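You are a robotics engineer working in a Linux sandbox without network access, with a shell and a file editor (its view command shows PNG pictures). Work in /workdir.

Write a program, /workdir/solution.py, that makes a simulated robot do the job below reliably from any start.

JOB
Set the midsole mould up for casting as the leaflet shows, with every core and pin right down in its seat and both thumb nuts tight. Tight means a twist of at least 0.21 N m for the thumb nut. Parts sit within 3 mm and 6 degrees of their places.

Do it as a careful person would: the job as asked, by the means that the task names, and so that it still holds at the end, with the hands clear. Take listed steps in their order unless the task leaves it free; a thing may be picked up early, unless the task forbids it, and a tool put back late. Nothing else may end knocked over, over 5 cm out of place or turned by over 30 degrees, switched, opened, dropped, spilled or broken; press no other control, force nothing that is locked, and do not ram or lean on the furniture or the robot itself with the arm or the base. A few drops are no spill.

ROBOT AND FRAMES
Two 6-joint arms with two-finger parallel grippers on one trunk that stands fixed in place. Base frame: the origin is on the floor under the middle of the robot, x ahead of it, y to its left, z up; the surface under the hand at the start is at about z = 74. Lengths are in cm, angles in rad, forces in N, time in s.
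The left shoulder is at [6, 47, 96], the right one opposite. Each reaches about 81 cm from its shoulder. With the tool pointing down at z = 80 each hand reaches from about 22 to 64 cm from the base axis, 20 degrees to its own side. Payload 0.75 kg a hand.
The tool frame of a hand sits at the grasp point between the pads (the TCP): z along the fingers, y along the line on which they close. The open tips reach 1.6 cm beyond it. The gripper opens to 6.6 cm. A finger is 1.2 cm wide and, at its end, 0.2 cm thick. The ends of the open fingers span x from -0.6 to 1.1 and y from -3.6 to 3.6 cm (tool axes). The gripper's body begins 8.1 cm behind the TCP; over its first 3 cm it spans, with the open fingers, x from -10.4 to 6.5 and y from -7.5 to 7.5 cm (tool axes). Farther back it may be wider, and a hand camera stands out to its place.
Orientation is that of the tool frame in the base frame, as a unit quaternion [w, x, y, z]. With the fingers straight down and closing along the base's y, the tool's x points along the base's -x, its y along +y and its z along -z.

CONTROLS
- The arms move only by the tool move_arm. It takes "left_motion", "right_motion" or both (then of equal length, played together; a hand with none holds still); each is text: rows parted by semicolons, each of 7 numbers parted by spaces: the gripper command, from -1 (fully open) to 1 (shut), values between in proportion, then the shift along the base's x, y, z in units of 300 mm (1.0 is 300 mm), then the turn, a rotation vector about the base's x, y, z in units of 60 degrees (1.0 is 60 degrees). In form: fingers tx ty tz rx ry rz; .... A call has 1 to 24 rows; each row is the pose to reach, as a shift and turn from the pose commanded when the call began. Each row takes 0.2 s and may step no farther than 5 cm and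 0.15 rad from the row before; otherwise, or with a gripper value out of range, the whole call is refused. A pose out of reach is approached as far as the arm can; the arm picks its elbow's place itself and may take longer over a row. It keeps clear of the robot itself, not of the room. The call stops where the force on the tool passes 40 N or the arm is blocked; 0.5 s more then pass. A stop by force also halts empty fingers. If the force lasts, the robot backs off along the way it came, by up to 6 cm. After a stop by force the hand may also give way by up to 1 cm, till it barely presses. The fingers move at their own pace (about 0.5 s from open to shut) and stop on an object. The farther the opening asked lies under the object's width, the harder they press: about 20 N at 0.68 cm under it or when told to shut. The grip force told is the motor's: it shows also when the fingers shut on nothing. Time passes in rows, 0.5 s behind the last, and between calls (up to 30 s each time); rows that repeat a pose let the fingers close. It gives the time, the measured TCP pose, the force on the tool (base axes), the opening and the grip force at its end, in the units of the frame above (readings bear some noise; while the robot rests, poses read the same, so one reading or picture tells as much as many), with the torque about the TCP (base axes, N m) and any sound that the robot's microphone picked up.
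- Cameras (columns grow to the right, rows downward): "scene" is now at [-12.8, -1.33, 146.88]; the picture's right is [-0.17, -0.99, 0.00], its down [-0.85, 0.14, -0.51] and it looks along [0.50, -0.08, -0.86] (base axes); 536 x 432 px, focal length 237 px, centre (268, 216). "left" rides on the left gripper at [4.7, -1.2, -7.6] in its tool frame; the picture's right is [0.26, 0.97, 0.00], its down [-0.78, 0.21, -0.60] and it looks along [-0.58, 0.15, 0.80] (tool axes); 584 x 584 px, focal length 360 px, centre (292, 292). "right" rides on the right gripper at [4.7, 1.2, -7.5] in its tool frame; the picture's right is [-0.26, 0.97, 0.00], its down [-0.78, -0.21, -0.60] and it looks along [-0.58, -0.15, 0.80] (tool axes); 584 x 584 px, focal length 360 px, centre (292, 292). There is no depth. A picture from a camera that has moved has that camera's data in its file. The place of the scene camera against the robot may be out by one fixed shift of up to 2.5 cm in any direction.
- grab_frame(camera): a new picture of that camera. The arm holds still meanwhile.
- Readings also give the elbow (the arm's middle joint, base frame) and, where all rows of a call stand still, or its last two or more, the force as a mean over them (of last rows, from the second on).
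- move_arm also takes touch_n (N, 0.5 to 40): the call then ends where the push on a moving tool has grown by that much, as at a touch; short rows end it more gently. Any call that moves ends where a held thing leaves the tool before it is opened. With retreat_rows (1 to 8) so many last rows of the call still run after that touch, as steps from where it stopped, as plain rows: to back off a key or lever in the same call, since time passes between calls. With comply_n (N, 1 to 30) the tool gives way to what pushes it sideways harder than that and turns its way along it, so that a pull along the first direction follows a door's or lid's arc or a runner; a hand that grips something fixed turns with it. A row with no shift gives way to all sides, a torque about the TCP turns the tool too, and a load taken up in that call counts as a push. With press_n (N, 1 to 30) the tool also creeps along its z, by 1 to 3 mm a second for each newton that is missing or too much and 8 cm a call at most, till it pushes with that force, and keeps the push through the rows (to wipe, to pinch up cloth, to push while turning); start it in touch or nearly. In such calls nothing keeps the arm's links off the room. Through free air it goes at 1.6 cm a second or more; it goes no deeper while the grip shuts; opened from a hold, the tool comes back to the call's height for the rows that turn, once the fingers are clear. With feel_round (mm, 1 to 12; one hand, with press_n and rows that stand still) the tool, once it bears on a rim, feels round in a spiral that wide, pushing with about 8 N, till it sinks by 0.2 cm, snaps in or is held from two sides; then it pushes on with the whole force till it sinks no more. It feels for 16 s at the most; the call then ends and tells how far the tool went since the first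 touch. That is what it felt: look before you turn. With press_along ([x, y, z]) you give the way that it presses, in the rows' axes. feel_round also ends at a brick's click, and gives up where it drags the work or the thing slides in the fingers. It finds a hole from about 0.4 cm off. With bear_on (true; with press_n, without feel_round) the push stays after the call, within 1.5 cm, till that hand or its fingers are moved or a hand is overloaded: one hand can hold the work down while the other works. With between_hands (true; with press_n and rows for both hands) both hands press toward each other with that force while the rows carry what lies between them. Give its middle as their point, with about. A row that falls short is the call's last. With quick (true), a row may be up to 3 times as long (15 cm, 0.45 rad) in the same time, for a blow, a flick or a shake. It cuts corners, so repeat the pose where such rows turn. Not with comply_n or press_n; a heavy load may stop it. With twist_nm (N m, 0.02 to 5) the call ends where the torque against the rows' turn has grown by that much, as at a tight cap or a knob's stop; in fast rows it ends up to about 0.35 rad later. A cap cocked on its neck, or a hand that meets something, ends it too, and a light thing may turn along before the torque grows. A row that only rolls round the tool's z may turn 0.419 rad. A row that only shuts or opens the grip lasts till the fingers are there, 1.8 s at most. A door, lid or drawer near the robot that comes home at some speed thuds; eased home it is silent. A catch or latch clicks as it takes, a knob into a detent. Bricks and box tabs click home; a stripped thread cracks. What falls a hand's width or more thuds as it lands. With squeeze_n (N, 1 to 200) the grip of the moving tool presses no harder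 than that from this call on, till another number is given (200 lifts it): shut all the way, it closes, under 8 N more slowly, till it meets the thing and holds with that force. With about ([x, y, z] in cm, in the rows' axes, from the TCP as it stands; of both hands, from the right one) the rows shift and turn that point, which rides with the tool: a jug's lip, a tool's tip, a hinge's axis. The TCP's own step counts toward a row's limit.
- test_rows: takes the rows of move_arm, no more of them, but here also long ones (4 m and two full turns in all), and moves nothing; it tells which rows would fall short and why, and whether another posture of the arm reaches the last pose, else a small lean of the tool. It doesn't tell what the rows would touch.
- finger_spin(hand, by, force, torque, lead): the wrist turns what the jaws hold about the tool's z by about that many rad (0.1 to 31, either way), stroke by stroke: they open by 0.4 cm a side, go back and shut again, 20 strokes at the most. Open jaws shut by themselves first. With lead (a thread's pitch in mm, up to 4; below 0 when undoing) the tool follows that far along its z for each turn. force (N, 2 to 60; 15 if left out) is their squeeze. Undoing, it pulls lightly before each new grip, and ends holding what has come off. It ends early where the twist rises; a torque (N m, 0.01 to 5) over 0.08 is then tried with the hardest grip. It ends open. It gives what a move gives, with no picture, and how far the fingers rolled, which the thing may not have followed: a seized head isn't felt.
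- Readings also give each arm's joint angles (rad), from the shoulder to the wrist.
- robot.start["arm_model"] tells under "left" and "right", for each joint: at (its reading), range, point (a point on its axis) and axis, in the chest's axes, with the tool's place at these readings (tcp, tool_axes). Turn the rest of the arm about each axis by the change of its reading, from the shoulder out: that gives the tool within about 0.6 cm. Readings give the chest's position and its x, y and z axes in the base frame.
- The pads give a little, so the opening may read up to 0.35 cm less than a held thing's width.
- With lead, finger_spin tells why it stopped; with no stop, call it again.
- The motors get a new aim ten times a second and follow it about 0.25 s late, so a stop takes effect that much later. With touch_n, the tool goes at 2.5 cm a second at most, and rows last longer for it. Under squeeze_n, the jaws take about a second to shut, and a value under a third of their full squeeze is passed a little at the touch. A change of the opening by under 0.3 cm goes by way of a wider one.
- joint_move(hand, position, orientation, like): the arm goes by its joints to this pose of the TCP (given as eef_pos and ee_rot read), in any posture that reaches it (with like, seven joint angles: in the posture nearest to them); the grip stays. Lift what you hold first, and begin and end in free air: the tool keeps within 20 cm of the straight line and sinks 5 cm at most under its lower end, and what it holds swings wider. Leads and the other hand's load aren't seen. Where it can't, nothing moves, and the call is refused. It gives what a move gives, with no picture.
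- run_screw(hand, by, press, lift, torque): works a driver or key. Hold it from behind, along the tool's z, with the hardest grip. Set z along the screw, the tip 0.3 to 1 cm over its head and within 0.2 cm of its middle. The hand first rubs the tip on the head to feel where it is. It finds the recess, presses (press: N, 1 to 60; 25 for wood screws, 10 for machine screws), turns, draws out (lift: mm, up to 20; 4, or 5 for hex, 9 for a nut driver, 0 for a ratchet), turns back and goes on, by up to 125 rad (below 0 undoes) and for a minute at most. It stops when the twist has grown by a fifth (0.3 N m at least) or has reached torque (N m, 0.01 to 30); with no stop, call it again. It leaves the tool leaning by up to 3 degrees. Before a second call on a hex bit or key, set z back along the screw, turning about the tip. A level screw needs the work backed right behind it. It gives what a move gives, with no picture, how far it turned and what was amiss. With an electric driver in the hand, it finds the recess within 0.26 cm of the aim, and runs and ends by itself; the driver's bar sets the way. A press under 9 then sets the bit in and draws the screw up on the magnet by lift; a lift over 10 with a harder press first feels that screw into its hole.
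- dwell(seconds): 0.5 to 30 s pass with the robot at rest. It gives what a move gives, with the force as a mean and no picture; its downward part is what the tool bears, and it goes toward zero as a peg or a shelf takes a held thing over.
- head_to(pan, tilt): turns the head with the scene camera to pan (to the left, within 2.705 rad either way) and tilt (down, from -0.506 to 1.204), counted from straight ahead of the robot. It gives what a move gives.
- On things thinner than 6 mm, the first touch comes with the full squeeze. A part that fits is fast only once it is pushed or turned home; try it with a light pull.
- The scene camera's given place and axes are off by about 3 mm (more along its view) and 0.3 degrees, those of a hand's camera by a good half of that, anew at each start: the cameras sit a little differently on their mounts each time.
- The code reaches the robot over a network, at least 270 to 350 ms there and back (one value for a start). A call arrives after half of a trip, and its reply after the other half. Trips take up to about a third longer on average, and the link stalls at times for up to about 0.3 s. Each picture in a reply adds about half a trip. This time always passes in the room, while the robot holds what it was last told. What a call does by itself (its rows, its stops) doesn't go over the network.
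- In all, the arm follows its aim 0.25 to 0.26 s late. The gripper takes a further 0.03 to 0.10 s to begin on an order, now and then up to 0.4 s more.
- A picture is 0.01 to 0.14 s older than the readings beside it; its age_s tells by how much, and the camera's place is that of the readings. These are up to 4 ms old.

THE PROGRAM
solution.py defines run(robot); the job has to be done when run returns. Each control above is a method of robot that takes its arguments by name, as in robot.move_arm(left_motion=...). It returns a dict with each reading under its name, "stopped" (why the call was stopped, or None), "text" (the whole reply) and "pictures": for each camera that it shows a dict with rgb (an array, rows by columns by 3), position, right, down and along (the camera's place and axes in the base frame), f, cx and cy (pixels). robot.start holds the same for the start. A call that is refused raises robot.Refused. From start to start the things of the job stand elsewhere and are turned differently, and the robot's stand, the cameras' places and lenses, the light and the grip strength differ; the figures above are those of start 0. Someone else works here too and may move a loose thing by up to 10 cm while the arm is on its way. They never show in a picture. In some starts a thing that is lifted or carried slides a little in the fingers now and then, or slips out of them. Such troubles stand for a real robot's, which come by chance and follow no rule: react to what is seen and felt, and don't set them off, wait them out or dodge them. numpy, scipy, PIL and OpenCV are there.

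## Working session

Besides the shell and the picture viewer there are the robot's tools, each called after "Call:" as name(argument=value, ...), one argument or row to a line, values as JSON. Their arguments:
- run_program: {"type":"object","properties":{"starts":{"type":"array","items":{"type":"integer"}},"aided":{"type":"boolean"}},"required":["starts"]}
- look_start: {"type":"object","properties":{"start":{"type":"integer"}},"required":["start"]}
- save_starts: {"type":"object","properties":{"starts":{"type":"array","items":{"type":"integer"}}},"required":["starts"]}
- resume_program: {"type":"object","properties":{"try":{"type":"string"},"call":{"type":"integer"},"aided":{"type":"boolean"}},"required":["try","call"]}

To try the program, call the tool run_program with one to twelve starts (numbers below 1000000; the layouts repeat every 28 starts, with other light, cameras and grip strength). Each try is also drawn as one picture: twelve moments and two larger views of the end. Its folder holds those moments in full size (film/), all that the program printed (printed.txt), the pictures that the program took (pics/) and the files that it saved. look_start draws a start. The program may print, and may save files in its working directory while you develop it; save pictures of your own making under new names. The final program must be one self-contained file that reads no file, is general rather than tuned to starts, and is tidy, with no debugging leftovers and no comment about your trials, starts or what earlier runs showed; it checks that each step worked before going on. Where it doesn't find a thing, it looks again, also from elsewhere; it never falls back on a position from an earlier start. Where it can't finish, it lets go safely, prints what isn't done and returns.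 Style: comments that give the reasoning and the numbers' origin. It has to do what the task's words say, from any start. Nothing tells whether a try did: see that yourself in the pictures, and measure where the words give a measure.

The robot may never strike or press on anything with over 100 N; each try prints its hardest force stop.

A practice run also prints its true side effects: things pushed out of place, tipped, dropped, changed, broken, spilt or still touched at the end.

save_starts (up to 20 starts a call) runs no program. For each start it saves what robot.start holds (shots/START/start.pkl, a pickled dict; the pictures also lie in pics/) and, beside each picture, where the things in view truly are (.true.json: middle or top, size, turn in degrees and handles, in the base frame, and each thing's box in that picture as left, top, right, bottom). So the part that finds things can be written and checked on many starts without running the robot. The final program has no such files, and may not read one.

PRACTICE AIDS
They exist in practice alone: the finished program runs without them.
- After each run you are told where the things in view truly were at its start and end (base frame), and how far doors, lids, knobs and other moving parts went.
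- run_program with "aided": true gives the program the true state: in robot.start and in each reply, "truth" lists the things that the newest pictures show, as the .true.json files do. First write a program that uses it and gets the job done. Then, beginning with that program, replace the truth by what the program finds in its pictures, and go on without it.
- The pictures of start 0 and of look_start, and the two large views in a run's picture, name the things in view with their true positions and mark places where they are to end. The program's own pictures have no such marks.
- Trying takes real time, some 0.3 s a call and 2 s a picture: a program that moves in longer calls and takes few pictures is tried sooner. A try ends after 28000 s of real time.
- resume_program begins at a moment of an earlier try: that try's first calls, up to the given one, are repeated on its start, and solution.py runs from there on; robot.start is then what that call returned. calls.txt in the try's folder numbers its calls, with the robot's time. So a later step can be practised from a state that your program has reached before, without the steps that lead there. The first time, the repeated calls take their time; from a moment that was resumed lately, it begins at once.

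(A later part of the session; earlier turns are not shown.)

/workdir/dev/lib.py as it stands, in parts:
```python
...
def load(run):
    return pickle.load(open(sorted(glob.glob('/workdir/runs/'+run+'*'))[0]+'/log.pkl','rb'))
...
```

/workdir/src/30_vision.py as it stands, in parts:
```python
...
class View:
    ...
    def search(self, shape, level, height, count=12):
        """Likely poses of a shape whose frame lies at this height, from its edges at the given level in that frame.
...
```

```bash
cd /workdir; ls runs | tail -15; ls runs/035_start503; ls runs/035_start503/pics | sort -n | tail -30; ls runs/035_start503/film; cat runs/035_start503/printed.txt | tail -60
```

```text
033_start333
033_start335
034_start326
035_start500
035_start501
035_start502
035_start503
035_start504
035_start505
035_start506
035_start507
035_start508
035_start509
035_start510
035_start511
calls.txt
film
film.png
pics
printed.txt
solution.py
819_right.json
819_right.png
821_right.json
821_right.png
823_right.json
823_right.png
826_right.json
826_right.png
830_right.json
830_right.png
832_right.json
832_right.png
834_right.json
834_right.png
839_right.json
839_right.png
846_right.json
846_right.png
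849_right.json
849_right.png
860_right.json
860_right.png
863_right.json
863_right.png
868_right.json
868_right.png
872_right.json
872_right.png
881_right.json
881_right.png
00_0s.png
01_55s.png
02_111s.png
03_184s.png
04_288s.png
05_451s.png
06_702s.png
07_870s.png
08_1075s.png
09_1327s.png
10_1639s.png
11_1961s.png
the arch core isn't where it was
```

```bash
cd /workdir; cmp solution.py old/final035.py && echo same; sed -n 1,80p dev/lib.py; wc -l src/*
```

```text
same
import glob,pickle,json,sys
_src=''.join(open(f).read() for f in sorted(glob.glob('/workdir/src/*.py')))
import os; open('/tmp/all_src%d.py'%os.getpid(),'w').write(_src); os.replace('/tmp/all_src%d.py'%os.getpid(),'/tmp/all_src.py')
exec(compile(_src,'/tmp/all_src.py','exec'))
np.set_printoptions(precision=3,suppress=True,linewidth=200)
def overlay(v,items,crop=None,sc=2,gamma=0.7):
    """items: (shape,T) ; returns upright BGR"""
    im=cv2.resize(np.uint8(255*(np.clip(v.rgb[...,::-1],0,255)/255)**gamma),None,fx=sc,fy=sc,interpolation=cv2.INTER_CUBIC); allp=[]
    for shape,T in items:
        M=inv(v.camera)@T; t=shape(inv(M)[:3,3]); px,n,d=v.lay(M,t); ok=(d>2)&v.inside(px)&v.in_sight(px,d)
        if ok.sum()==0: continue
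        off,w=v.seek(t[ok],px[ok],n[ok],d[ok],2.5,0.9); allp.append(px[ok])
        for u,o,ww in zip(px[ok],off,w): cv2.circle(im,tuple(((u+0.5)*sc*4-2).astype(int)),4,(0,255,0) if abs(o)<1.3 and ww>0.023 else (255,0,255),-1,shift=2)
    if crop and allp:
        c=(np.vstack(allp).min(0)+np.vstack(allp).max(0))/2*sc; im=cv2.getRectSubPix(im,(crop,crop),tuple(map(float,c)))
    return im[::-1,::-1].copy()
def sheet(ims,cols,out='/workdir/view/a.png'):
    ims=list(ims)
    while len(ims)%cols: ims.append(0*ims[0])
    cv2.imwrite(out,np.vstack([np.hstack(ims[i:i+cols]) for i in range(0,len(ims),cols)]))
def load(run):
    return pickle.load(open(sorted(glob.glob('/workdir/runs/'+run+'*'))[0]+'/log.pkl','rb'))
def view_of(e,camera=None):
    k,p=next(iter(e['out']['pictures'].items())); v=View(dict(p,rgb=cv2.imdecode(e['jpg'][k],1)))
    if camera is not None: v.camera=camera
    return v
def zoom(v,p,half=2.4,size=300,gamma=0.7,marks=()):
    c=v.project(np.array(p,float)); r=half*v.f/apply(inv(v.camera),p)[2]; s=size/(2*r)
    A=np.array([[-s,0,size/2+s*c[0]],[0,-s,size/2+s*c[1]]])
    im=cv2.warpAffine(np.uint8(255*(np.clip(v.rgb[...,::-1],0,255)/255)**gamma),A,(size,size),flags=cv2.INTER_CUBIC)
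    for P,col in marks:
        for u in v.project(P): cv2.circle(im,tuple(((A@np.r_[u,1])*4).astype(int)),4,col,-1,shift=2)
    return im
def scatter(x,y,title='',size=280,c=None):
    im=np.full((size,size,3),255,np.uint8); x=np.array(x); y=np.array(y); lx,hx,ly,hy=x.min(),x.max()+1e-9,y.min(),y.max()+1e-9
    P=lambda a,b:(int(10+(a-lx)/(hx-lx)*(size-20)),int(size-15-(b-ly)/(hy-ly)*(size-45)))
    cv2.line(im,P(0,ly),P(0,hy),(200,200,200)); cv2.line(im,P(lx,0),P(hx,0),(200,200,200))
    for i,(a,b) in enumerate(zip(x,y)):
        s=i/len(x) if c is None else c[i]; cv2.circle(im,P(a,b),2,(int(255*(1-s)),0,int(255*s)),-1)
    cv2.putText(im,title,(2,12),0,0.42,(0,0,0)); cv2.putText(im,'x %.1f..%.1f y %.2f..%.2f'%(lx,hx,ly,hy),(2,size-3),0,0.4,(0,90,0)); return im
def state(name):
    K={k.name:k for k in COLOURED+[GUIDE,PLATE]+list(LUMPS.values())}
    class U(pickle.Unpickler):
        def persistent_load(self,p): return None if p[0]=='robot' else K[p[1]] if p[0]=='kind' else K[p[1]].edges
        def find_class(self,m,n): return globals()[n] if m in('__main__','builtins') and n in globals() else super().find_class(m,n)
    return U(open('/tmp/state/%s.pkl'%name,'rb')).load()
_state=state
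def state(name):
    j=_state(name)
    for p in j.bench.parts: p.__dict__.setdefault('missed',[])
    return j
KINDS={k.name:k for k in COLOURED+[GUIDE,PLATE]+list(LUMPS.values())}
def recs(run):
    d=sorted(glob.glob('/workdir/runs/'+run))[0]; R,top=pickle.load(open(d+'/rec.pkl','rb')); return R,top,pickle.load(open(d+'/log.pkl','rb'))
def bench_of(r,top):
    b=Bench(); b.mould,b.rack,b.leaflet,b.top=r['mould'],r['rack'],r['leaflet'],top
    for n,T,loose,vague in r['parts']:
        p=Part(KINDS[n],T,vague); p.loose=loose; b.parts.append(p)
    return b
def rview(L,r):
    e=L[r['n']]; v=view_of(e,r['camera'])
    if 'hand' in r: v.hand=v.depth=r['hand'].astype(np.float32)
    elif 'depth' in e: v.hand=v.depth=e['depth'].astype(np.float32)
    return v
def truth(L,n,name,p):
    for e in L[n::-1]:
        T=e['out'].get('truth'); T=T['things'] if isinstance(T,dict) else T
        got=[t for t in T or [] if t['name']==name]
        if got: return min(got,key=lambda t:np.linalg.norm(np.array(t['centre'])-p))
   116 src/00_head.py
   137 src/10_solids.py
   109 src/20_shapes.py
   125 src/25_parts.py
   317 src/30_vision.py
   343 src/40_arm.py
   346 src/50_bench.py
   333 src/60_plan.py
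   322 src/70_hands.py
   355 src/80_job.py
  2503 total
```

```bash
cd /workdir; cat src/80_job.py
```

```text
# ---------------------------------------------------------------- the job

class Seat:
    """A place in the mould: the height of the part's foot there, and how far it has to go in."""

    def __init__(self, kind, place, height, depth):
        self.kind, self.offset, self.depth = kind, pose((*place, height)), depth
        self.part, self.done, self.tries = None, False, 0
        self.thread = THREAD        # how far a nut has yet to go down


def leaflet_steps():
    top = PLATE_THICKNESS
    return [[Seat(ARCH, ARCH_SEAT, -1.4, 0.6)],
            [Seat(BALL, BALL_SEAT, -1.4, 0.6)],
            [Seat(HEEL, HEEL_SEAT, -1.4, 0.6)],
            [Seat(GUIDE, place, -1.8, 1.8) for place in GUIDE_HOLES],
            [Seat(PLATE, (0, 0), 0.0, 2.6)],
            [Seat(NUT, place, top, 1.2) for place in STUDS],
            [Seat(PIN, place, top - PIN.neck, PIN.neck) for place in PIN_HOLES],
            [Seat(BUSH, SPRUE_HOLE, top - 0.7, 0.7)]]


class Job(Hands):
    def __init__(self, robot):
        super().__init__(robot)
        self.steps = leaflet_steps()
        self.last_seen = None

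    # ---- finding

    def survey(self):
        bench, wrong = self.bench, []
        for pan, tilt in ((-0.15, 0.8), (0.15, 0.7), (-0.45, 0.9), (0.5, 0.8), (0.0, 0.95)):
            view = self.overview(pan, tilt)
            if bench.lay_out(view, wrong):
                bench.find_plate(view)
                bench.notice(view)
                try:
                    self.use(min(self.arms, key=lambda arm: apart(bench.rack, pose(arm.chain.shoulder))))
                    return self.see_rack()
                except Setback as setback:
                    print(setback)
                    wrong = [] if self.arm.calibrated or wrong else [bench.mould]
                    for arm in self.arms:
                        self.park(arm)
                        arm.forget()
        raise Missing("the mould and the rack can't be made out")

    def at_hand(self, kind):
        return [part for part in self.bench.parts if part.kind is kind and part.loose and not part.vague]

    def see_plate(self, part):
        """At first the plate is taken to lie level, though either way round."""
        ways = (0.8, 0.0, 0.04, 0.003), (0.4, 0.5, 1.0, 0.1), (0.7, -0.7, 1.0, 0.1)
        slant, side, height, lean = ways[part.looks - 1]
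        for view in self.views_of(part.middle, 22, [(slant, side)]):
            view.blocked_by(self.bench.screens(part))
            fits = []
            for T in (part.T, part.T @ upright((0, 0, 0), np.pi)):
                cov = self.arm.doubt(view, T) + resting(T, T[:3, 3], 1.5, height, lean, 0.1)
                fits.append(view.find(PLATE.edges, T, cov, 0.12))
            fit = max(fits, key=lambda fit: fit.count)
            if fit.share > 0.6:
                part.T, part.vague = fit.T, False

    def inspect(self, kind, count=1):
        """Has a close look at what might be such a part, until so many are at hand. Tells whether they are."""
        bench = self.bench
        for _ in range(16):
            vague = [part for part in bench.parts if part.vague and part.kind.hue == kind.hue and part.looks < 3 and
                     (part.kind is PLATE) == (kind is PLATE)]
            if len(self.at_hand(kind)) >= count or not vague:
                break
            part = min(vague, key=lambda part: np.linalg.norm(part.middle - self.arm.chain.shoulder) +
                       10 * part.looks + 100 * part.doubtful)
            part.looks += 1
            if kind is PLATE:
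                self.see_plate(part)
            elif part.looks == 1 and kind is not GUIDE:
                for view in self.views_of(part.middle, 17, [(0.8, 0.0)]):
                    bench.notice(view)
            elif views := list(self.views_of(part.middle, 14, [(0.7, -0.9), (0.3, 0.0), (0.7, 0.9)])):
                bench.make_out(views, part)
        return len(self.at_hand(kind)) >= count

    def sweep(self, kind, points, near, count=1):
        """Looks at these points with the hands' cameras, the nearest first, until so many such parts are at hand."""
        while not self.inspect(kind, count):
            if not len(points):
                return False
            point = points[np.linalg.norm(points - near, axis=1).argmin()]
            done = np.linalg.norm(points - point, axis=1) < 2
            for view in self.views_of(point, 21, [(0.4, 0.0)]):
                self.bench.notice(view)
                done |= self.bench.shows(view, points) & (np.linalg.norm(points - view.camera[:3, 3], axis=1) < 30)
                if kind is GUIDE:
                    self.bench.notice_guide(view, points[done])
            points = points[~done]
        return True

    def find(self, kind):
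        """Sees to it that a part of this kind is at hand. One that has gone astray is looked for at once, where it
        was last seen. Then it looks from the head, then where the head can't see, and then everywhere in reach."""
        bench = self.bench
        if self.last_seen is None and self.inspect(kind):
            return
        near = bench.mould[:3, 3] if self.last_seen is None else self.last_seen
        points = np.array([(x, y, bench.level_under(np.array([x, y, 0.0])) + 1.0)
                           for x, y in View.GRID[::8, ::8][bench.top[::8, ::8]]
                           if min(np.linalg.norm(arm.chain.shoulder[:2] - (x, y)) for arm in self.arms) < 72])
        points = points[LEAFLET_WEDGE.at(bench.leaflet).gap(points) > 0]
        if self.last_seen is not None and kind is not PLATE:
            count = sum(seat.kind is kind and seat.part is None for seats in self.steps for seat in seats)
            self.sweep(kind, points[np.linalg.norm((points - near)[:, :2], axis=1) < 11], near, count)
        self.last_seen = None
        if self.inspect(kind):
            return
        view = self.overview()
        bench.notice(view)
        if kind is PLATE:
            bench.find_plate(view)
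        elif not self.sweep(kind, points[~bench.shows(view, points)], near):
            # It may have been taken for another part of its colour.
            for part in bench.parts:
                if part.loose and part.kind.hue == kind.hue and part.kind is not PLATE:
                    part.doubt()
            self.sweep(kind, points, near)
        if not self.inspect(kind):
            raise Missing(f"no {kind.name} is to be found")

    def study(self, part):
        """Looks from several sides at an oval core, whose turn one picture tells only to about 2 degrees."""
        bench, kind = self.bench, part.kind
        if kind in (BALL, HEEL) and part.yaw_doubt > 0.005 and lean_of(part.T) < 0.1:
            yaw, turns = yaw_of(part.T), []
            ways = [(0.8, side) for side in (-1.2, -0.4, 0.4, 1.2)]
            for view in self.views_of(apply(part.T, UP * kind.height), 10.5, ways):
                if bench.shows_part(view, part):
                    fitted = bench.measure(view, part, self.arm.doubt(view, part.T))
                    seen = view.oval_yaw(kind, part.T) if fitted else None
                    if seen is not None:
                        turns.append(wrap(seen - yaw, np.pi))
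                    if part.loose:
                        self.make_sure(view, part, fitted)
            if turns:
                part.T, part.yaw_doubt = upright(part.T[:3, 3], yaw + np.median(turns)), 0.002

    # ---- one seat

    def height_in(self, view, seat, least_share=0.5):
        """How high a picture shows a seat's part to stand over its place; None if it doesn't show it there."""
        part, T = seat.part, self.seen @ self.bench.mould @ seat.offset
        T = T @ upright((0, 0, 0), yaw_of(inv(T) @ part.T))
        view.blocked_by(self.bench.screens(part))
        starts = [raised(T, height) for height in np.arange(0, seat.depth + 0.1, 0.3)]
        cov = resting(T, T[:3, 3], 0.05, 0.5, 0.01, part.yaw_doubt)
        fit = view.best_fit(part.kind.edges, T, cov, starts)
        if fit.share < least_share:
            return None
        part.T = inv(self.seen) @ fit.T
        return fit.T[2, 3] - T[2, 3]

    def bring(self, seat):
        """Takes a part to its seat, or one stage on the way there."""
        bench, kind = self.bench, seat.kind
        self.find(kind)
        parts = self.at_hand(kind)
        for part in parts:
            self.study(part)
        # After a mishap the arch core may have rolled over, and only its width between the fingers tells that.
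        gauge = kind is ARCH and seat.tries > 1
        move = plan_move(bench, self.arms, parts, bench.mould @ seat.offset, seat.depth + 1.4, gauge)
        if move is None:
            parts[0].doubt()
            raise Setback(f"the {kind.name} can't be gripped where it lies")
        arm, part, goal, opening = move.arm, move.part, move.goal, move.leave_opening
        self.take(move)
        if np.abs(arm.held @ move.grip - np.eye(4)).max() > 0.3 and kind is not PLATE:
            # It has slid in the fingers, so another turn of the hand may now suit it better.
            choice = plan_turn(bench, arm, goal, seat.depth + 1.4)
            goal, opening = (goal, opening) if choice[0] is None else choice
        if not move.final:
            return self.lay(goal, opening)
        if kind is PLATE:
            # The plate will hide the mould, so the hand takes its bearings short of it.
            T = raised(goal, 6.5) @ inv(arm.held)
            self.go(pose(10 * unit(T[:3, 0] * (1, 1, 0))) @ T)
            self.sight()
        if kind is NUT:
            self.start_thread(goal, seat.depth)
        else:
            self.insert(goal, seat.depth)
        self.let_go(part, opening)
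        part.loose, seat.part, seat.thread = False, part, THREAD
        if kind is PLATE:
            self.landmark = PLATE.edges

    def fill(self, seat):
        if seat.part is None:
            self.bring(seat)
        if seat.part is not None:
            if seat.kind is NUT:
                self.tighten(seat)
            self.confirm(seat)
            seat.done = True

    def confirm(self, seat):
        """A picture tells a part's height to about 1.5 mm; a turn of 6 degrees is allowed."""
        part, kind = seat.part, seat.kind
        limit = 0.3 if kind is NUT else 0.18
        # A core that sits cocked on its pocket's edge still matches half of the edges of a level one.
        height = self.height_in(self.sight(), seat, 0.72)
        if height is None or height > limit:
            for view in self.views_of(part.middle, 13, [(0.9, 0.5), (0.9, -0.5), (0.6, 0.0)]):
                height = self.height_in(view, seat, 0.6)
                if height is not None and height <= limit:
                    break
            else:
                if kind is not NUT:
                    part.doubt()
                    seat.part = None
                raise Lost(part.middle, f"the {kind.name} isn't down in its seat")
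        self.study(part)
        if kind in (BALL, HEEL) and abs(wrap(yaw_of(inv(self.bench.mould) @ part.T), np.pi)) > 0.06:
            part.loose, seat.part = True, None
            raise Setback(f"the {kind.name} is turned in its seat")

    # ---- the thumb nuts

    def start_thread(self, goal, depth):
        """Sets the nut on its stud and gives it a first turn, bearing down so that the thread takes."""
        arm, centre = self.arm, goal[:3, 3]
        goals = swung(raised(goal, THREAD), centre, np.arange(0, 0.9, 0.1))
        strains = arm.strain(arm.joints_for(goals @ inv(arm.held)))
        self.insert(goals[np.cumprod(strains <= strains[0] + 0.7).sum() - 1], depth - THREAD)
        path = arm.joints_for(swung(raised(arm.tool, -0.4), apply(arm.tool, arm.held[:3, 3]), -np.arange(0, 1.7, 0.1)))
        count = max(1, np.cumprod(arm.strain(path) < 3).sum())
        arm.follow(path[:count], bear=True)

    def tighten(self, seat):
        """Runs the nut down stroke by stroke, and then turns it on until it withstands the grip."""
        nut, centre = seat.part, apply(self.bench.mould, seat.offset[:3, 3])
        # The hand strays by up to 0.6 on its way back round the nut.
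        opening = NUT.width + 1.7
        _, first, span, arm = min(((*plan_stroke(self.bench, arm, nut, centre, opening), arm) for arm in self.arms),
                                  key=lambda choice: choice[0])
        if first is None:
            raise Missing("there is no room to turn the thumb nut")
        self.use(arm)
        arm.opening, pad = opening, TIP - 0.35 * UP
        self.go(raised(first, THREAD + 2.0))
        # Seven steps make an eighth of a turn; two more are kept in reserve.
        step, last = np.pi / 28, round(span * 28 / np.pi)
        turned, look_at, begin = 0.0, 0.0, 0
        while turned < 3 * 2 * np.pi * THREAD / PITCH:
            if turned >= look_at:
                seen = self.height_in(self.sight(), seat)
                if seen is None:
                    nut.doubt()
                    seat.part = None
                    raise Lost(nut.middle, "the thumb nut has come off its stud")
                # Once the thread has taken, counting the turns tells the height better than a picture does.
                seat.thread = np.clip(np.clip(seat.thread, seen - 0.2, seen + 0.2), 0, THREAD)
                poses, look_at = self.seen @ swung(first, centre, -step * np.arange(last + 3)), turned + 2 * np.pi
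            arm.settle(pad, apply(raised(poses[begin], seat.thread), pad), 0.12, 3, 0.2)
            arm.grip(0)
            if not -0.45 < arm.width - NUT.width < 0.2:
                raise Setback("the fingers didn't close on the thumb nut")
            stroke = raised(poses, seat.thread - 0.25 * (seat.thread > THREAD - 0.2))
            if seat.thread > 0.15:
                arm.follow(arm.joints_for(stroke[begin:last + 1]), bear=True, twist_nm=0.25)
                look_at = 0.0 if arm.reading["stopped"] else look_at
            elif self.wrench(stroke[begin + 1:], pad):
                return self.let_go(nut)
            end = np.argmin([np.linalg.norm(rotv(T[:3, :3].T @ arm.tool[:3, :3])) for T in stroke])
            turned += max(step * (end - begin), 0.5)
            seat.thread = max(0, seat.thread - step * (end - begin) * PITCH / (2 * np.pi))
            # A stroke that broke off near the end probably began on the corners, so the next begins elsewhere.
            begin = (begin + 2) % 6 if seat.thread < 0.15 and end < last - 1 else 0
            arm.grip(opening)
            arm.follow(arm.joints_for(raised(poses[max(end, begin)::-1][:max(end - begin, 0) + 1], seat.thread + 0.1)))
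        raise Missing("the thumb nut doesn't come tight")

    def wrench(self, stroke, pad):
        """Turns by a few degrees at a time, and tells whether the nut has prised the fingers open. Its flats rise
        by 1.1 cm a rad, so the least grip of 20 N takes 0.22 N m for that, and about 0.1 N m more for friction.
        Turning on from there would only work the fingers off the nut."""
        arm, path = self.arm, self.arm.joints_for(stroke)
        least, done, middle = arm.width, 0, apply(stroke[0], pad)
        while done < len(path) and arm.width > NUT.width - 0.37:
            resisted = arm.width > least + 0.03
            steps = path[done:done + 1] if resisted else path[:-2][done:done + 3]
            if not len(steps) or np.linalg.norm((apply(arm.tool, pad) - middle)[:2]) > 0.55:
                break
            arm.follow(steps, 2, bear=True)
            if arm.width > least + 0.125:
                return True
            least, done = min(least, arm.width), done + len(steps)
        return False

    def recover(self):
        """Empties the hand and takes it clear. What it holds goes into the rack, on a free spot of the bench, or else
        on what lies right under it."""
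        arm, part = self.arm, self.arm.load
        for step in [self.lift, self.rack_up, self.lay_aside] * (not arm.overloaded) + [self.lower]:
            if arm.load is not None and not arm.slipped:
                with suppress(Setback, self.robot.Refused):
                    step()
        if arm.slipped:
            # What has slipped out is first looked for straight under the hand.
            T, arm.load = arm.tool @ arm.held, None
            level = self.bench.level_under(apply(T, part.kind.body.middle), part)
            fall = apply(T, part.kind.points)[:, 2].min() - level
            part.T, part.loose, part.vague, part.looks = raised(T, -max(fall, 0)), True, True, 0
            self.last_seen = part.middle
        with suppress(Setback, self.robot.Refused):
            self.let_go(part)

    def work(self):
        self.survey()
        for seats in self.steps:
            # The hand leans over what is nearer to it, so far seats come first. One that gives trouble waits.
            seats.sort(key=lambda seat: -apart(self.bench.mould @ seat.offset, pose(self.arm.chain.shoulder)))
            while empty := [seat for seat in seats if not seat.done]:
                seat = min(empty, key=lambda seat: seat.tries // 4)
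                if seat.tries == 12:
                    raise Missing(f"the {seat.kind.name} couldn't be seated")
                seat.tries += 1
                try:
                    self.fill(seat)
                except Missing:
                    raise
                except (Setback, self.robot.Refused) as setback:
                    print(setback)
                    if isinstance(setback, Lost):
                        self.last_seen = setback.place
                    self.recover()


def run(robot):
    job = Job(robot)
    try:
        job.work()
    except (Setback, robot.Refused) as setback:
        print("Gave up:", setback)
        job.recover()
    left = [seat.kind.name for seats in job.steps for seat in seats if not seat.done]
    if left:
        print("Not done:", ", ".join(left))
    for arm in job.arms:
        with suppress(Setback, robot.Refused):
            job.park(arm)
```

```bash
cd /workdir; for s in 500 501 502 503 504 505 506 507 508 509 510 511; do echo == $s; cat runs/035_start$s/printed.txt; wc -l runs/035_start$s/calls.txt; ls runs/035_start$s/pics/*.png | wc -l; done; head -30 runs/035_start503/calls.txt | cut -c1-200; cat runs/035_start503/pics/881_right.json
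```

```text
== 500
681 runs/035_start500/calls.txt
125
== 501
748 runs/035_start501/calls.txt
131
== 502
the cover plate doesn't show in the fingers
1044 runs/035_start502/calls.txt
146
== 503
the arch core isn't where it was
816 runs/035_start503/calls.txt
143
== 504
stopped in row 9 (right hand): the held thing left the tool; the commanded pose is now the measured one
795 runs/035_start504/calls.txt
136
== 505
747 runs/035_start505/calls.txt
126
== 506
746 runs/035_start506/calls.txt
125
== 507
788 runs/035_start507/calls.txt
130
== 508
822 runs/035_start508/calls.txt
135
== 509
866 runs/035_start509/calls.txt
134
== 510
750 runs/035_start510/calls.txt
123
== 511
the thumb nut isn't where it was
the thumb nut isn't where it was
the thumb nut isn't where it was
799 runs/035_start511/calls.txt
131
1 2.5 s move_arm
2 7.8 s move_arm
3 9.3 s head_to
4 9.7 s grab_frame
5 26.8 s move_arm
6 27.3 s grab_frame
7 32.4 s move_arm
8 32.8 s grab_frame
9 37.0 s move_arm
10 37.4 s grab_frame
11 42.3 s move_arm
12 42.7 s grab_frame
13 48.3 s move_arm
14 48.7 s grab_frame
15 55.1 s move_arm
16 55.5 s grab_frame
17 57.5 s move_arm
18 60.0 s move_arm
19 65.9 s move_arm
20 66.3 s grab_frame
21 73.9 s move_arm
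22 76.0 s move_arm
23 81.9 s move_arm
24 82.3 s grab_frame
25 86.8 s move_arm
26 87.2 s grab_frame
27 91.9 s move_arm
28 92.2 s grab_frame
29 96.9 s move_arm
30 97.3 s grab_frame
{"position": [43.73, -12.04, 90.42], "right": [0.289, 0.9573, -0.003], "down": [0.6801, -0.2031, 0.7043], "along": [0.6736, -0.2056, -0.7099], "f": 360.4, "cx": 292.0, "cy": 292.0, "age_s": 0.043}
```

```bash
cd /workdir; cat > dev/lastpics.py <<'E'
import glob,re,sys,cv2,numpy as np
ims=[]
for d in sorted(glob.glob('/workdir/runs/'+sys.argv[1]+'*')):
    ps=sorted([p for p in glob.glob(d+'/pics/*.png') if 'scene' not in p],key=lambda p:int(re.search(r'/(\d+)_[a-z]+.png',p).group(1)))
    im=cv2.imread(ps[-1])[::-1,::-1]
    im=np.uint8(255*(im/255)**0.75); im=cv2.resize(im,(480,480),interpolation=cv2.INTER_AREA)
    cv2.putText(im,d[-3:]+' '+ps[-1].split('/')[-1],(5,20),0,0.6,(0,255,255),2); ims.append(im)
while len(ims)%4: ims.append(0*ims[0])
cv2.imwrite('/workdir/view/a.png',np.vstack([np.hstack(ims[i:i+4]) for i in range(0,len(ims),4)]))
E
python3 dev/lastpics.py 035_
```

```text
(no output)
```

View /workdir/view/a.png

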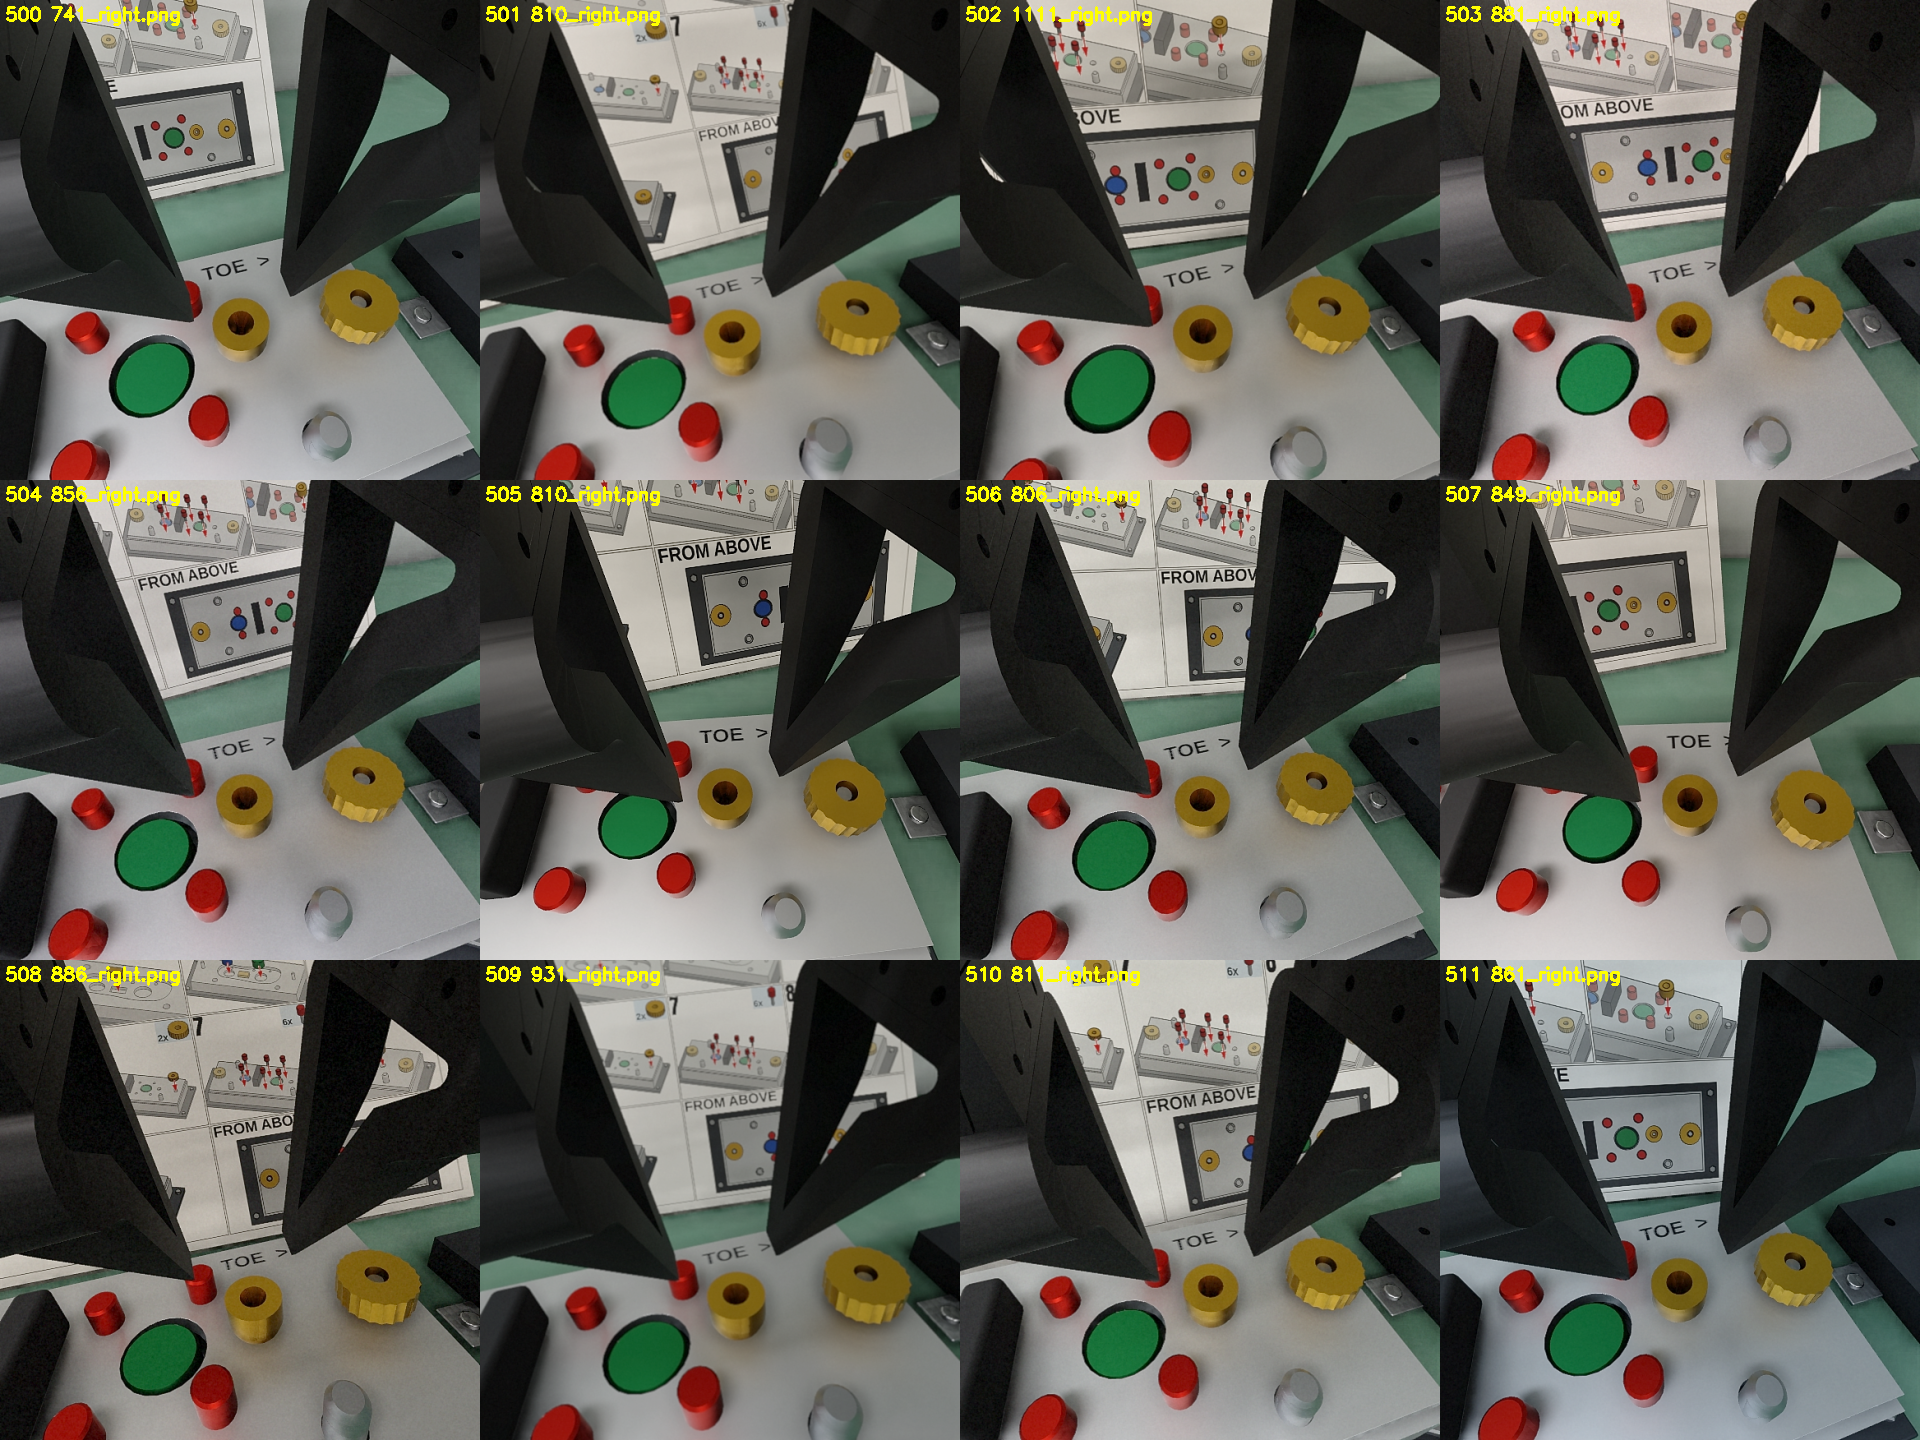

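```bash
cd /workdir; sed -n 1,125p src/25_parts.py; python3 - <<'E'
import glob,re,json,numpy as np
d='/workdir/runs/035_start503'
ps=sorted([p for p in glob.glob(d+'/pics/*.json') if 'scene' not in p],key=lambda p:int(re.search(r'/(\d+)_[a-z]+.json',p).group(1)))
for p in ps:
    j=json.load(open(p)); o=np.array(j['position']); a=np.array(j['along']); t=(78-o[2])/a[2]
    print(p.split('/')[-1][:-5],np.round(o+t*a,0)[:2],round(t),end=' | ')
E
```

```text
# ---------------------------------------------------------------- the loose parts and their rack

class Kind:
    """A sort of part. Its frame lies in the middle of its foot, with x along its length.

    body is the piece that the fingers take, at one of the heights in holds, and stem a piece below it. rim is the
    border of the top face and marks are other edges on that face. period is the turn after which the part looks the
    same (0 if round). rests names the ways in which it can lie on a level surface. play is how far from the middle
    of its seat it still finds its way in."""

    def __init__(self, name, hue, body, holds=(), rim=None, stem=None, marks=None, period=0.0, rests=("upright",),
                 play=0.08):
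        self.name, self.hue, self.body, self.rim, self.stem, self.period = name, hue, body, rim, stem, period
        self.holds, self.colour, self.play = holds, MIXES[hue], play
        self.marks = np.zeros((0, 14)) if marks is None else marks
        self.length, self.width = np.ptp(body.points[:, :2], axis=0)
        self.neck, self.height = body.points[:, 2].min(), body.points[:, 2].max()
        self.solids = [body] if stem is None else [body, stem]
        self.points = np.vstack([solid.points for solid in self.solids])
        self.hulls = [solid.blunted() for solid in self.solids]
        self.dots = np.vstack([hull.dots(1.2) for hull in self.hulls])
        ways = {"upright": np.eye(4), "lying": pose(UP * self.width / 2, rotm((np.pi / 2, 0, 0))),
                "upside down": pose(UP * self.height, rotm((np.pi, 0, 0)))}
        self.rests, self.rolls = [ways[way] for way in rests], "lying" in rests
        # The turns that it is tried in when it is first seen: at rest, and leaning in steps of 30 degrees.
        self.restings = [rotm(UP * yaw) @ rest[:3, :3] for rest in self.rests
                         for yaw in np.arange(0, 6.28 if abs(rest[2, 2]) < 0.5 else period or 0.1, np.pi / 8)]
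        self.leanings = [rotm(UP * yaw) @ rotm((lean, 0, 0)) @ rotm(UP * spin) for lean in np.arange(7) * np.pi / 6
                         for yaw in np.linspace(0, 2 * np.pi, int(1 + 10 * np.sin(lean)), endpoint=False)
                         for spin in np.arange(0, period or 0.1, np.pi / 3)]
        self.turns = np.array([upright((0, 0, 0), yaw) for yaw in np.arange(0, 6.28, period or np.pi / 16)])

    def edges(self, eye):
        steel = self.hue == "steel"
        outline, stem = self.body.outline(eye, self.colour, either=steel), np.zeros((0, 14))
        if self.stem is not None:
            # A red pin's stem is of bare steel.
            stem = self.stem.outline(eye, GREY if self.hue == "red" else self.colour, either=self.hue == "red")
            body = self.body.hit(eye, stem[:, :3] - eye, 0.05)
            # In front of the body, only shading sets the stem off.
            stem[np.isfinite(body), 9:] = 0.5, 0.5, 0.5, 0.6, True
            stem = stem[body > 1]
            outline = outline[np.isinf(self.stem.hit(eye, outline[:, :3] - eye, 0.05))]
        if eye[2] < self.height + 0.5:
            return np.vstack([outline, stem])

        def frontal(table):
            """A wall seen at a grazing angle mirrors the bench, and then the rim above it looks like the outline."""
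            outward = -unit(table[:, 6:9] * [1, 1, 0])
            return np.clip(((unit(eye - table[:, :3]) * outward).sum(1) - 0.2) / 0.3, 0, 1)

        lower = (outline[:, 2] < (self.neck + self.height) / 2) & (np.abs(outline[:, 5]) < 0.7)
        outline[lower, 12] *= frontal(outline[lower])
        rim = facing(self.rim, eye, -1.0)
        crease = frontal(rim) > 0.3
        rim[:, 9:12], rim[:, 13] = np.where(crease[:, None], 0.5, self.colour), crease | steel
        rim[:, 12] = 0.6
        return np.vstack([outline[outline[:, 12] > 0.05], stem, rim, self.marks])


class Plate(Kind):
    def edges(self, eye):
        return np.vstack([unhidden(PLATE_TOP, eye, [PLATE_HANDLE], 0.1),
                          facing(HANDLE_FOOT, eye, 0.5), facing(HANDLE_TOP, eye, -0.5)])


def oval_core(name, hue, a, b):
    """Both ends are chamfered by 0.1 over 0.24."""
    angle = np.arange(48) * np.pi / 24
    body = Solid(np.vstack([np.c_[(a - less) * np.cos(angle), (b - less) * np.sin(angle), np.full(48, z)]
                            for less, z in ((0.1, 0.0), (0.0, 0.25), (0.0, 1.97), (0.11, 2.2))]))
    return Kind(name, hue, body, (1.5, 1.1), ring(0, 0, 2.2, a - 0.11, b - 0.11, 56, -1), period=np.pi,
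                rests=("upright", "lying"), play=0.12)


def arch_core(a, b, height, chamfer):
    """All its edges are chamfered, and both borders of a chamfer show."""
    half = np.array([a, b, height / 2])
    body = Solid([UP * height / 2 + signs * (half - chamfer * (1 - axis))
                  for axis in np.eye(3) for signs in product((-1, 1), repeat=3)])
    rims = [frame((less - a, a - less), (less - b, b - less), height - chamfer + less, 0.15, -1)
            for less in (chamfer, 0)]
    return Kind("arch core", "brass", body, (1.1,), np.vstack(rims), period=np.pi)


ARCH = arch_core(1.3, 0.7, 1.3, 0.08)
BALL = oval_core("ball core", "green", 1.49, 1.39)
HEEL = oval_core("heel core", "blue", 1.285, 1.09)
GUIDE = Kind("guide pin", "steel", lathe([(0.4, 0.0), (0.6, 0.38), (0.6, 4.02), (0.4, 4.4)], sides=32), (3.3, 2.6),
             ring(0, 0, 4.4, 0.4, None, 18, -1), marks=ring(0, 0, 4.4, 0.4, None, 24, -1), rests=("lying", "upright"),
             play=0.16)
PLATE = Plate("cover plate", "steel", PLATE_HANDLE, (2.3,), stem=PLATE_SLAB, period=2 * np.pi, play=0.22)
NUT = Kind("thumb nut", "brass", lathe([(1.465, 0.5), (1.465, 1.5)]), (1.15, 0.85),
           ring(0, 0, 1.5, 1.465, None, 48, -1), lathe([(0.8, 0.0), (0.8, 0.5)], sides=16),
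           ring(0, 0, 1.5, 0.42, count=24), rests=("upright", "upside down", "lying"))
PIN = Kind("core pin", "red", lathe([(0.63, 2.15), (0.63, 3.37), (0.52, 3.48)], sides=32), (3.0, 2.7, 2.35),
           ring(0, 0, 3.48, 0.52, None, 20, -1), lathe([(0.08, 0.0), (0.25, 0.35), (0.25, 2.15)], sides=16),
           rests=("lying", "upside down"), play=0.16)
BUSH = Kind("sprue bush", "brass", lathe([(1.1, 0.85), (1.1, 2.2)]), (1.75, 1.35), ring(0, 0, 2.2, 1.1, None, 40, -1),
            lathe([(0.5, 0.0), (0.5, 0.85)], sides=16), ring(0, 0, 2.2, 0.5, count=24),
            rests=("upright", "upside down", "lying"))
THREAD = 0.77               # how high a nut stands over the plate when it is just set on its stud
PITCH = 0.125
COLOURED = [ARCH, BALL, HEEL, NUT, PIN, BUSH]

# What a patch of colour stands for until it has been seen from near by.
LUMPS = {hue: Kind("something " + hue, hue, lathe([(1.3, 0.0), (1.3, 2.0)], sides=8)) for hue in MIXES}

# The rack's frame lies in the middle of its top face, with x toward the end that holds the guide pins.
RACK_HEIGHT = 2.4
RACK_BLOCK = box((-9.8, 9.8), (-4.4, 4.4), (-RACK_HEIGHT, 0.0))
RACK_TABS = box((-11.8, 11.8), (-1.0, 1.0), (-RACK_HEIGHT, -1.7))
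RACK_PLACES = ([(PIN, (x, y, -PIN.neck)) for x in (-7.6, -3.8, 0.0) for y in (-2.2, 2.2)] +
               [(GUIDE, (x, y, -1.6)) for x, y in ((7.6, -2.2), (7.6, 2.2), (3.8, 2.2))])
RACK_TOP = frame((-9.8, 9.8), (-4.4, 4.4), 0, 0.4)
RACK_CREASE = frame((-9.8, 9.8), (-4.4, 4.4), 0, 0.4, -1, weight=0.5)
RACK_FOOT = frame((-9.8, 9.8), (-4.4, 4.4), -RACK_HEIGHT, 0.5, weight=0.7)
RACK_HOLE = ring(3.8, -2.2, 0, 0.55, count=24)


def rack_edges(eye):
    return np.vstack([facing(RACK_TOP, eye, -0.01), facing(RACK_FOOT, eye, 2.0), facing(RACK_CREASE, eye, -2.0),
                      RACK_HOLE])
000_left [43.  1.] 33 | 000_right [ 53. -40.] 42 | 008_right [47. -7.] 24 | 011_right [51. -1.] 23 | 013_right [61. -6.] 29 | 016_right [ 48. -37.] 20 | 020_right [ 29. -32.] 14 | 023_right [ 30. -29.] 10 | 028_right [55. 27.] 28 | 034_left [47. -5.] 24 | 036_left [ 48. -17.] 27 | 039_left [59. -9.] 27 | 042_left [71. 18.] 17 | 047_right [ 29. -32.] 17 | 050_right [ 28. -39.] 14 | 053_right [ 29. -38.] 10 | 058_right [ 29. -37.] 11 | 062_right [49. -4.] 12 | 076_right [50. -2.] 14 | 080_right [ 47. -36.] 19 | 083_right [ 38. -28.] 11 | 085_right [ 39. -29.] 11 | 088_right [ 38. -23.] 14 | 090_right [ 39. -26.] 11 | 096_right [ 40. -27.] 11 | 100_right [49. -7.] 13 | 113_right [50. -6.] 15 | 117_right [ 61. -20.] 24 | 119_right [62. -9.] 22 | 121_right [53. -0.] 19 | 123_right [45.  1.] 20 | 127_right [ 41. -27.] 18 | 130_right [ 30. -22.] 11 | 132_right [ 31. -23.] 11 | 134_right [ 29. -17.] 14 | 137_right [ 30. -19.] 13 | 144_right [ 30. -20.] 12 | 148_right [49.  2.] 14 | 160_right [50.  5.] 17 | 163_right [ 76. -12.] 38 | 166_right [68.  2.] 28 | 168_right [55.  7.] 20 | 170_right [46. 15.] 25 | 174_right [ 55. -33.] 21 | 179_right [ 54. -34.] 19 | 183_right [62.  6.] 21 | 185_right [62.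  7.] 21 | 201_right [65.  9.] 25 | 203_right [ 58. -38.] 18 | 205_right [ 57. -39.] 16 | 210_right [ 57. -39.] 16 | 213_right [50.  5.] 17 | 228_right [51.  6.] 19 | 231_right [ 53. -44.] 17 | 233_right [ 51. -44.] 15 | 238_right [ 52. -44.] 15 | 241_right [ 50. -13.] 16 | 251_right [ 51. -12.] 18 | 253_right [34. -0.] 19 | 255_right [40. -0.] 15 | 261_right [37. -2.] 13 | 263_right [ 58. -10.] 31 | 265_right [63. -9.] 26 | 267_right [63. -9.] 25 | 269_right [62. -9.] 25 | 271_right [63. -9.] 25 | 287_right [66. -9.] 28 | 291_left [47. 16.] 10 | 298_left [47. 17.] 10 | 300_left [56.  7.] 18 | 316_left [58.  8.] 21 | 340_left [53.  7.] 15 | 353_left [56.  7.] 18 | 360_left [56.  8.] 18 | 368_left [56.  7.] 18 | 385_left [56.  7.] 18 | 397_left [56.  7.] 18 | 403_left [56.  7.] 18 | 427_left [53.  6.] 15 | 455_left [53.  6.] 15 | 491_left [53.  6.] 15 | 502_left [53. -1.] 18 | 504_left [68. 19.] 10 | 506_left [70. 18.] 12 | 508_left [68. 19.] 10 | 514_left [68. 19.] 9 | 517_left [38. -4.] 13 | 526_right [35. -4.] 9 | 534_right [35. -3.] 10 | 536_right [ 51. -12.] 18 | 548_right [ 46. -14.] 16 | 564_right [ 47. -16.] 13 | 571_right [ 47. -15.] 14 | 589_right [ 47. -15.] 15 | 596_right [ 47. -15.] 15 | 615_right [ 47. -16.] 12 | 633_right [ 48. -17.] 12 | 646_right [ 47. -15.] 14 | 652_right [ 47. -15.] 15 | 679_right [ 47. -16.] 13 | 688_right [ 52. -15.] 16 | 690_right [ 55. -24.] 15 | 692_right [ 54. -24.] 15 | 696_right [ 56. -22.] 18 | 698_right [55.  7.] 21 | 711_right [54.  6.] 19 | 713_right [ 56. -32.] 15 | 720_right [ 57. -33.] 17 | 723_right [48.  5.] 18 | 741_right [49.  4.] 18 | 743_right [52. 13.] 27 | 745_right [ 55. -35.] 14 | 747_right [ 55. -35.] 14 | 749_right [ 56. -36.] 14 | 756_right [ 57. -35.] 17 | 758_right [52. -1.] 18 | 770_right [52. -2.] 17 | 772_right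 [ 51. -35.] 15 | 776_right [ 52. -35.] 16 | 778_right [57. -9.] 18 | 793_right [57. -9.] 17 | 795_right [ 51. -32.] 14 | 800_right [ 52. -32.] 16 | 802_right [50. -2.] 18 | 815_right [50. -3.] 17 | 817_right [ 45. -25.] 13 | 819_right [ 45. -24.] 14 | 821_right [ 46. -25.] 12 | 823_right [ 46. -26.] 12 | 826_right [ 45. -24.] 10 | 830_right [ 45. -24.] 9 | 832_right [ 36. -25.] 9 | 834_right [ 36. -25.] 9 | 839_right [ 38. -27.] 9 | 846_right [ 38. -27.] 9 | 849_right [-1. 19.] -47 | 860_right [ 6. 13.] -37 | 863_right [ 39. -42.] 12 | 868_right [ 39. -43.] 11 | 872_right [ 54. -16.] 16 | 881_right [ 56. -16.] 17 | 
```

```bash
cd /workdir; grep -n "_SEAT\|PIN_HOLES\|STUDS\|GUIDE_HOLES\|SPRUE_HOLE" src/20_shapes.py | head; cat > dev/seatpics.py <<'E'
import glob,re,sys,cv2,json,numpy as np
def blobs(im,j,lo,hi,z,smin=120,amin=150):
    h=cv2.cvtColor(im,cv2.COLOR_BGR2HSV); H=h[...,0].astype(int)
    m=(((H>=lo)&(H<=hi)) if lo<hi else ((H>=lo)|(H<=hi)))&(h[...,1]>smin)&(h[...,2]>40)
    n,l,s,c=cv2.connectedComponentsWithStats(cv2.morphologyEx(np.uint8(m),cv2.MORPH_OPEN,np.ones((3,3))))
    o=np.array(j['position']); out=[]
    for i in range(1,n):
        if s[i,4]<amin: continue
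        r=np.array(j['along'])+np.array(j['right'])*(c[i,0]-j['cx'])/j['f']+np.array(j['down'])*(c[i,1]-j['cy'])/j['f']
        if r[2]<-0.1: out.append((o+r*(z-o[2])/r[2],c[i],s[i,4]))
    return out
A=[];B=[]
def tile(im,name):
    im=np.uint8(255*(im[::-1,::-1]/255)**0.75); im=cv2.resize(im,(480,480),interpolation=cv2.INTER_AREA)
    cv2.putText(im,name,(5,20),0,0.6,(0,255,255),2); return im
for d in sorted(glob.glob('/workdir/runs/'+sys.argv[1]+'*')):
    ps=sorted([p for p in glob.glob(d+'/pics/*.png') if 'scene' not in p],key=lambda p:int(re.search(r'/(\d+)_[a-z]+.png',p).group(1)))
    a=b=None
    for p in ps:
        im=cv2.imread(p); j=json.load(open(p[:-3]+'json'))
        bl=blobs(im,j,100,125,78.2); gr=blobs(im,j,55,80,78.2,170); br=blobs(im,j,15,32,77.4,110); rd=blobs(im,j,172,6,79.3,150)
        name=d[-3:]+' '+p.split('/')[-1]
        for q,_,_ in bl:
            if sum(np.linalg.norm((r[0]-q)[:2])<3.2 for r in rd)>=2 and any(3.5<np.linalg.norm((r[0]-q)[:2])<9 and r[2]>900 for r in br): b=tile(im,name)
            for g,_,_ in gr:
                if 5<np.linalg.norm(g-q)<10 and any(np.linalg.norm((r[0]-(g+q)/2)[:2])<1.8 and r[2]>300 for r in br): a=tile(im,name)
    A.append(a if a is not None else np.zeros((480,480,3),np.uint8)); B.append(b if b is not None else np.zeros((480,480,3),np.uint8))
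for ims,n in ((A,'a'),(B,'b')):
    while len(ims)%4: ims.append(0*ims[0])
    cv2.imwrite('/workdir/view/%s.png'%n,np.vstack([np.hstack(ims[i:i+4]) for i in range(0,len(ims),4)]))
E
python3 dev/seatpics.py 035_
```

```text
12:GUIDE_HOLES = [(-7.8, 3.9), (8.2, -3.9), (-7.8, -3.9)]
13:PIN_HOLES = [(-5.0, 1.79), (0.6, 2.16), (4.7, 2.53), (-5.0, -1.94), (0.6, -2.41), (4.7, -2.33)]
14:STUDS = [(-11.6, 0.0), (11.6, 0.0)]
15:HEEL_SEAT, BALL_SEAT, ARCH_SEAT, SPRUE_HOLE = (-5.2, 0.0), (2.9, 0.0), (-1.4, -0.2), (6.6, 0.3)
29:STUD_SOLIDS = [lathe([(0.42, 0.0), (0.42, 2.0)], sides=10).at(pose((x, y, 0))) for x, y in STUDS]
43:                      [ring(x, y, 0, 0.62, count=24) for x, y in GUIDE_HOLES])
44:MOULD_FLOOR = np.vstack([ring(x, y, FLOOR, 0.285, count=12) for x, y in PIN_HOLES] +
45:                        [ring(*HEEL_SEAT, FLOOR, 1.34, 1.14, 28), ring(*BALL_SEAT, FLOOR, 1.545, 1.44, 28),
49:    [frame((-13.2, 13.2), (-5.2, 5.2), 0, 0.45, -1), ring(*SPRUE_HOLE, 0, 0.53),
50:     ring(*HEEL_SEAT, 0, 1.44, 1.24, 28), ring(*BALL_SEAT, 0, 1.635, 1.535, 28)] +
```

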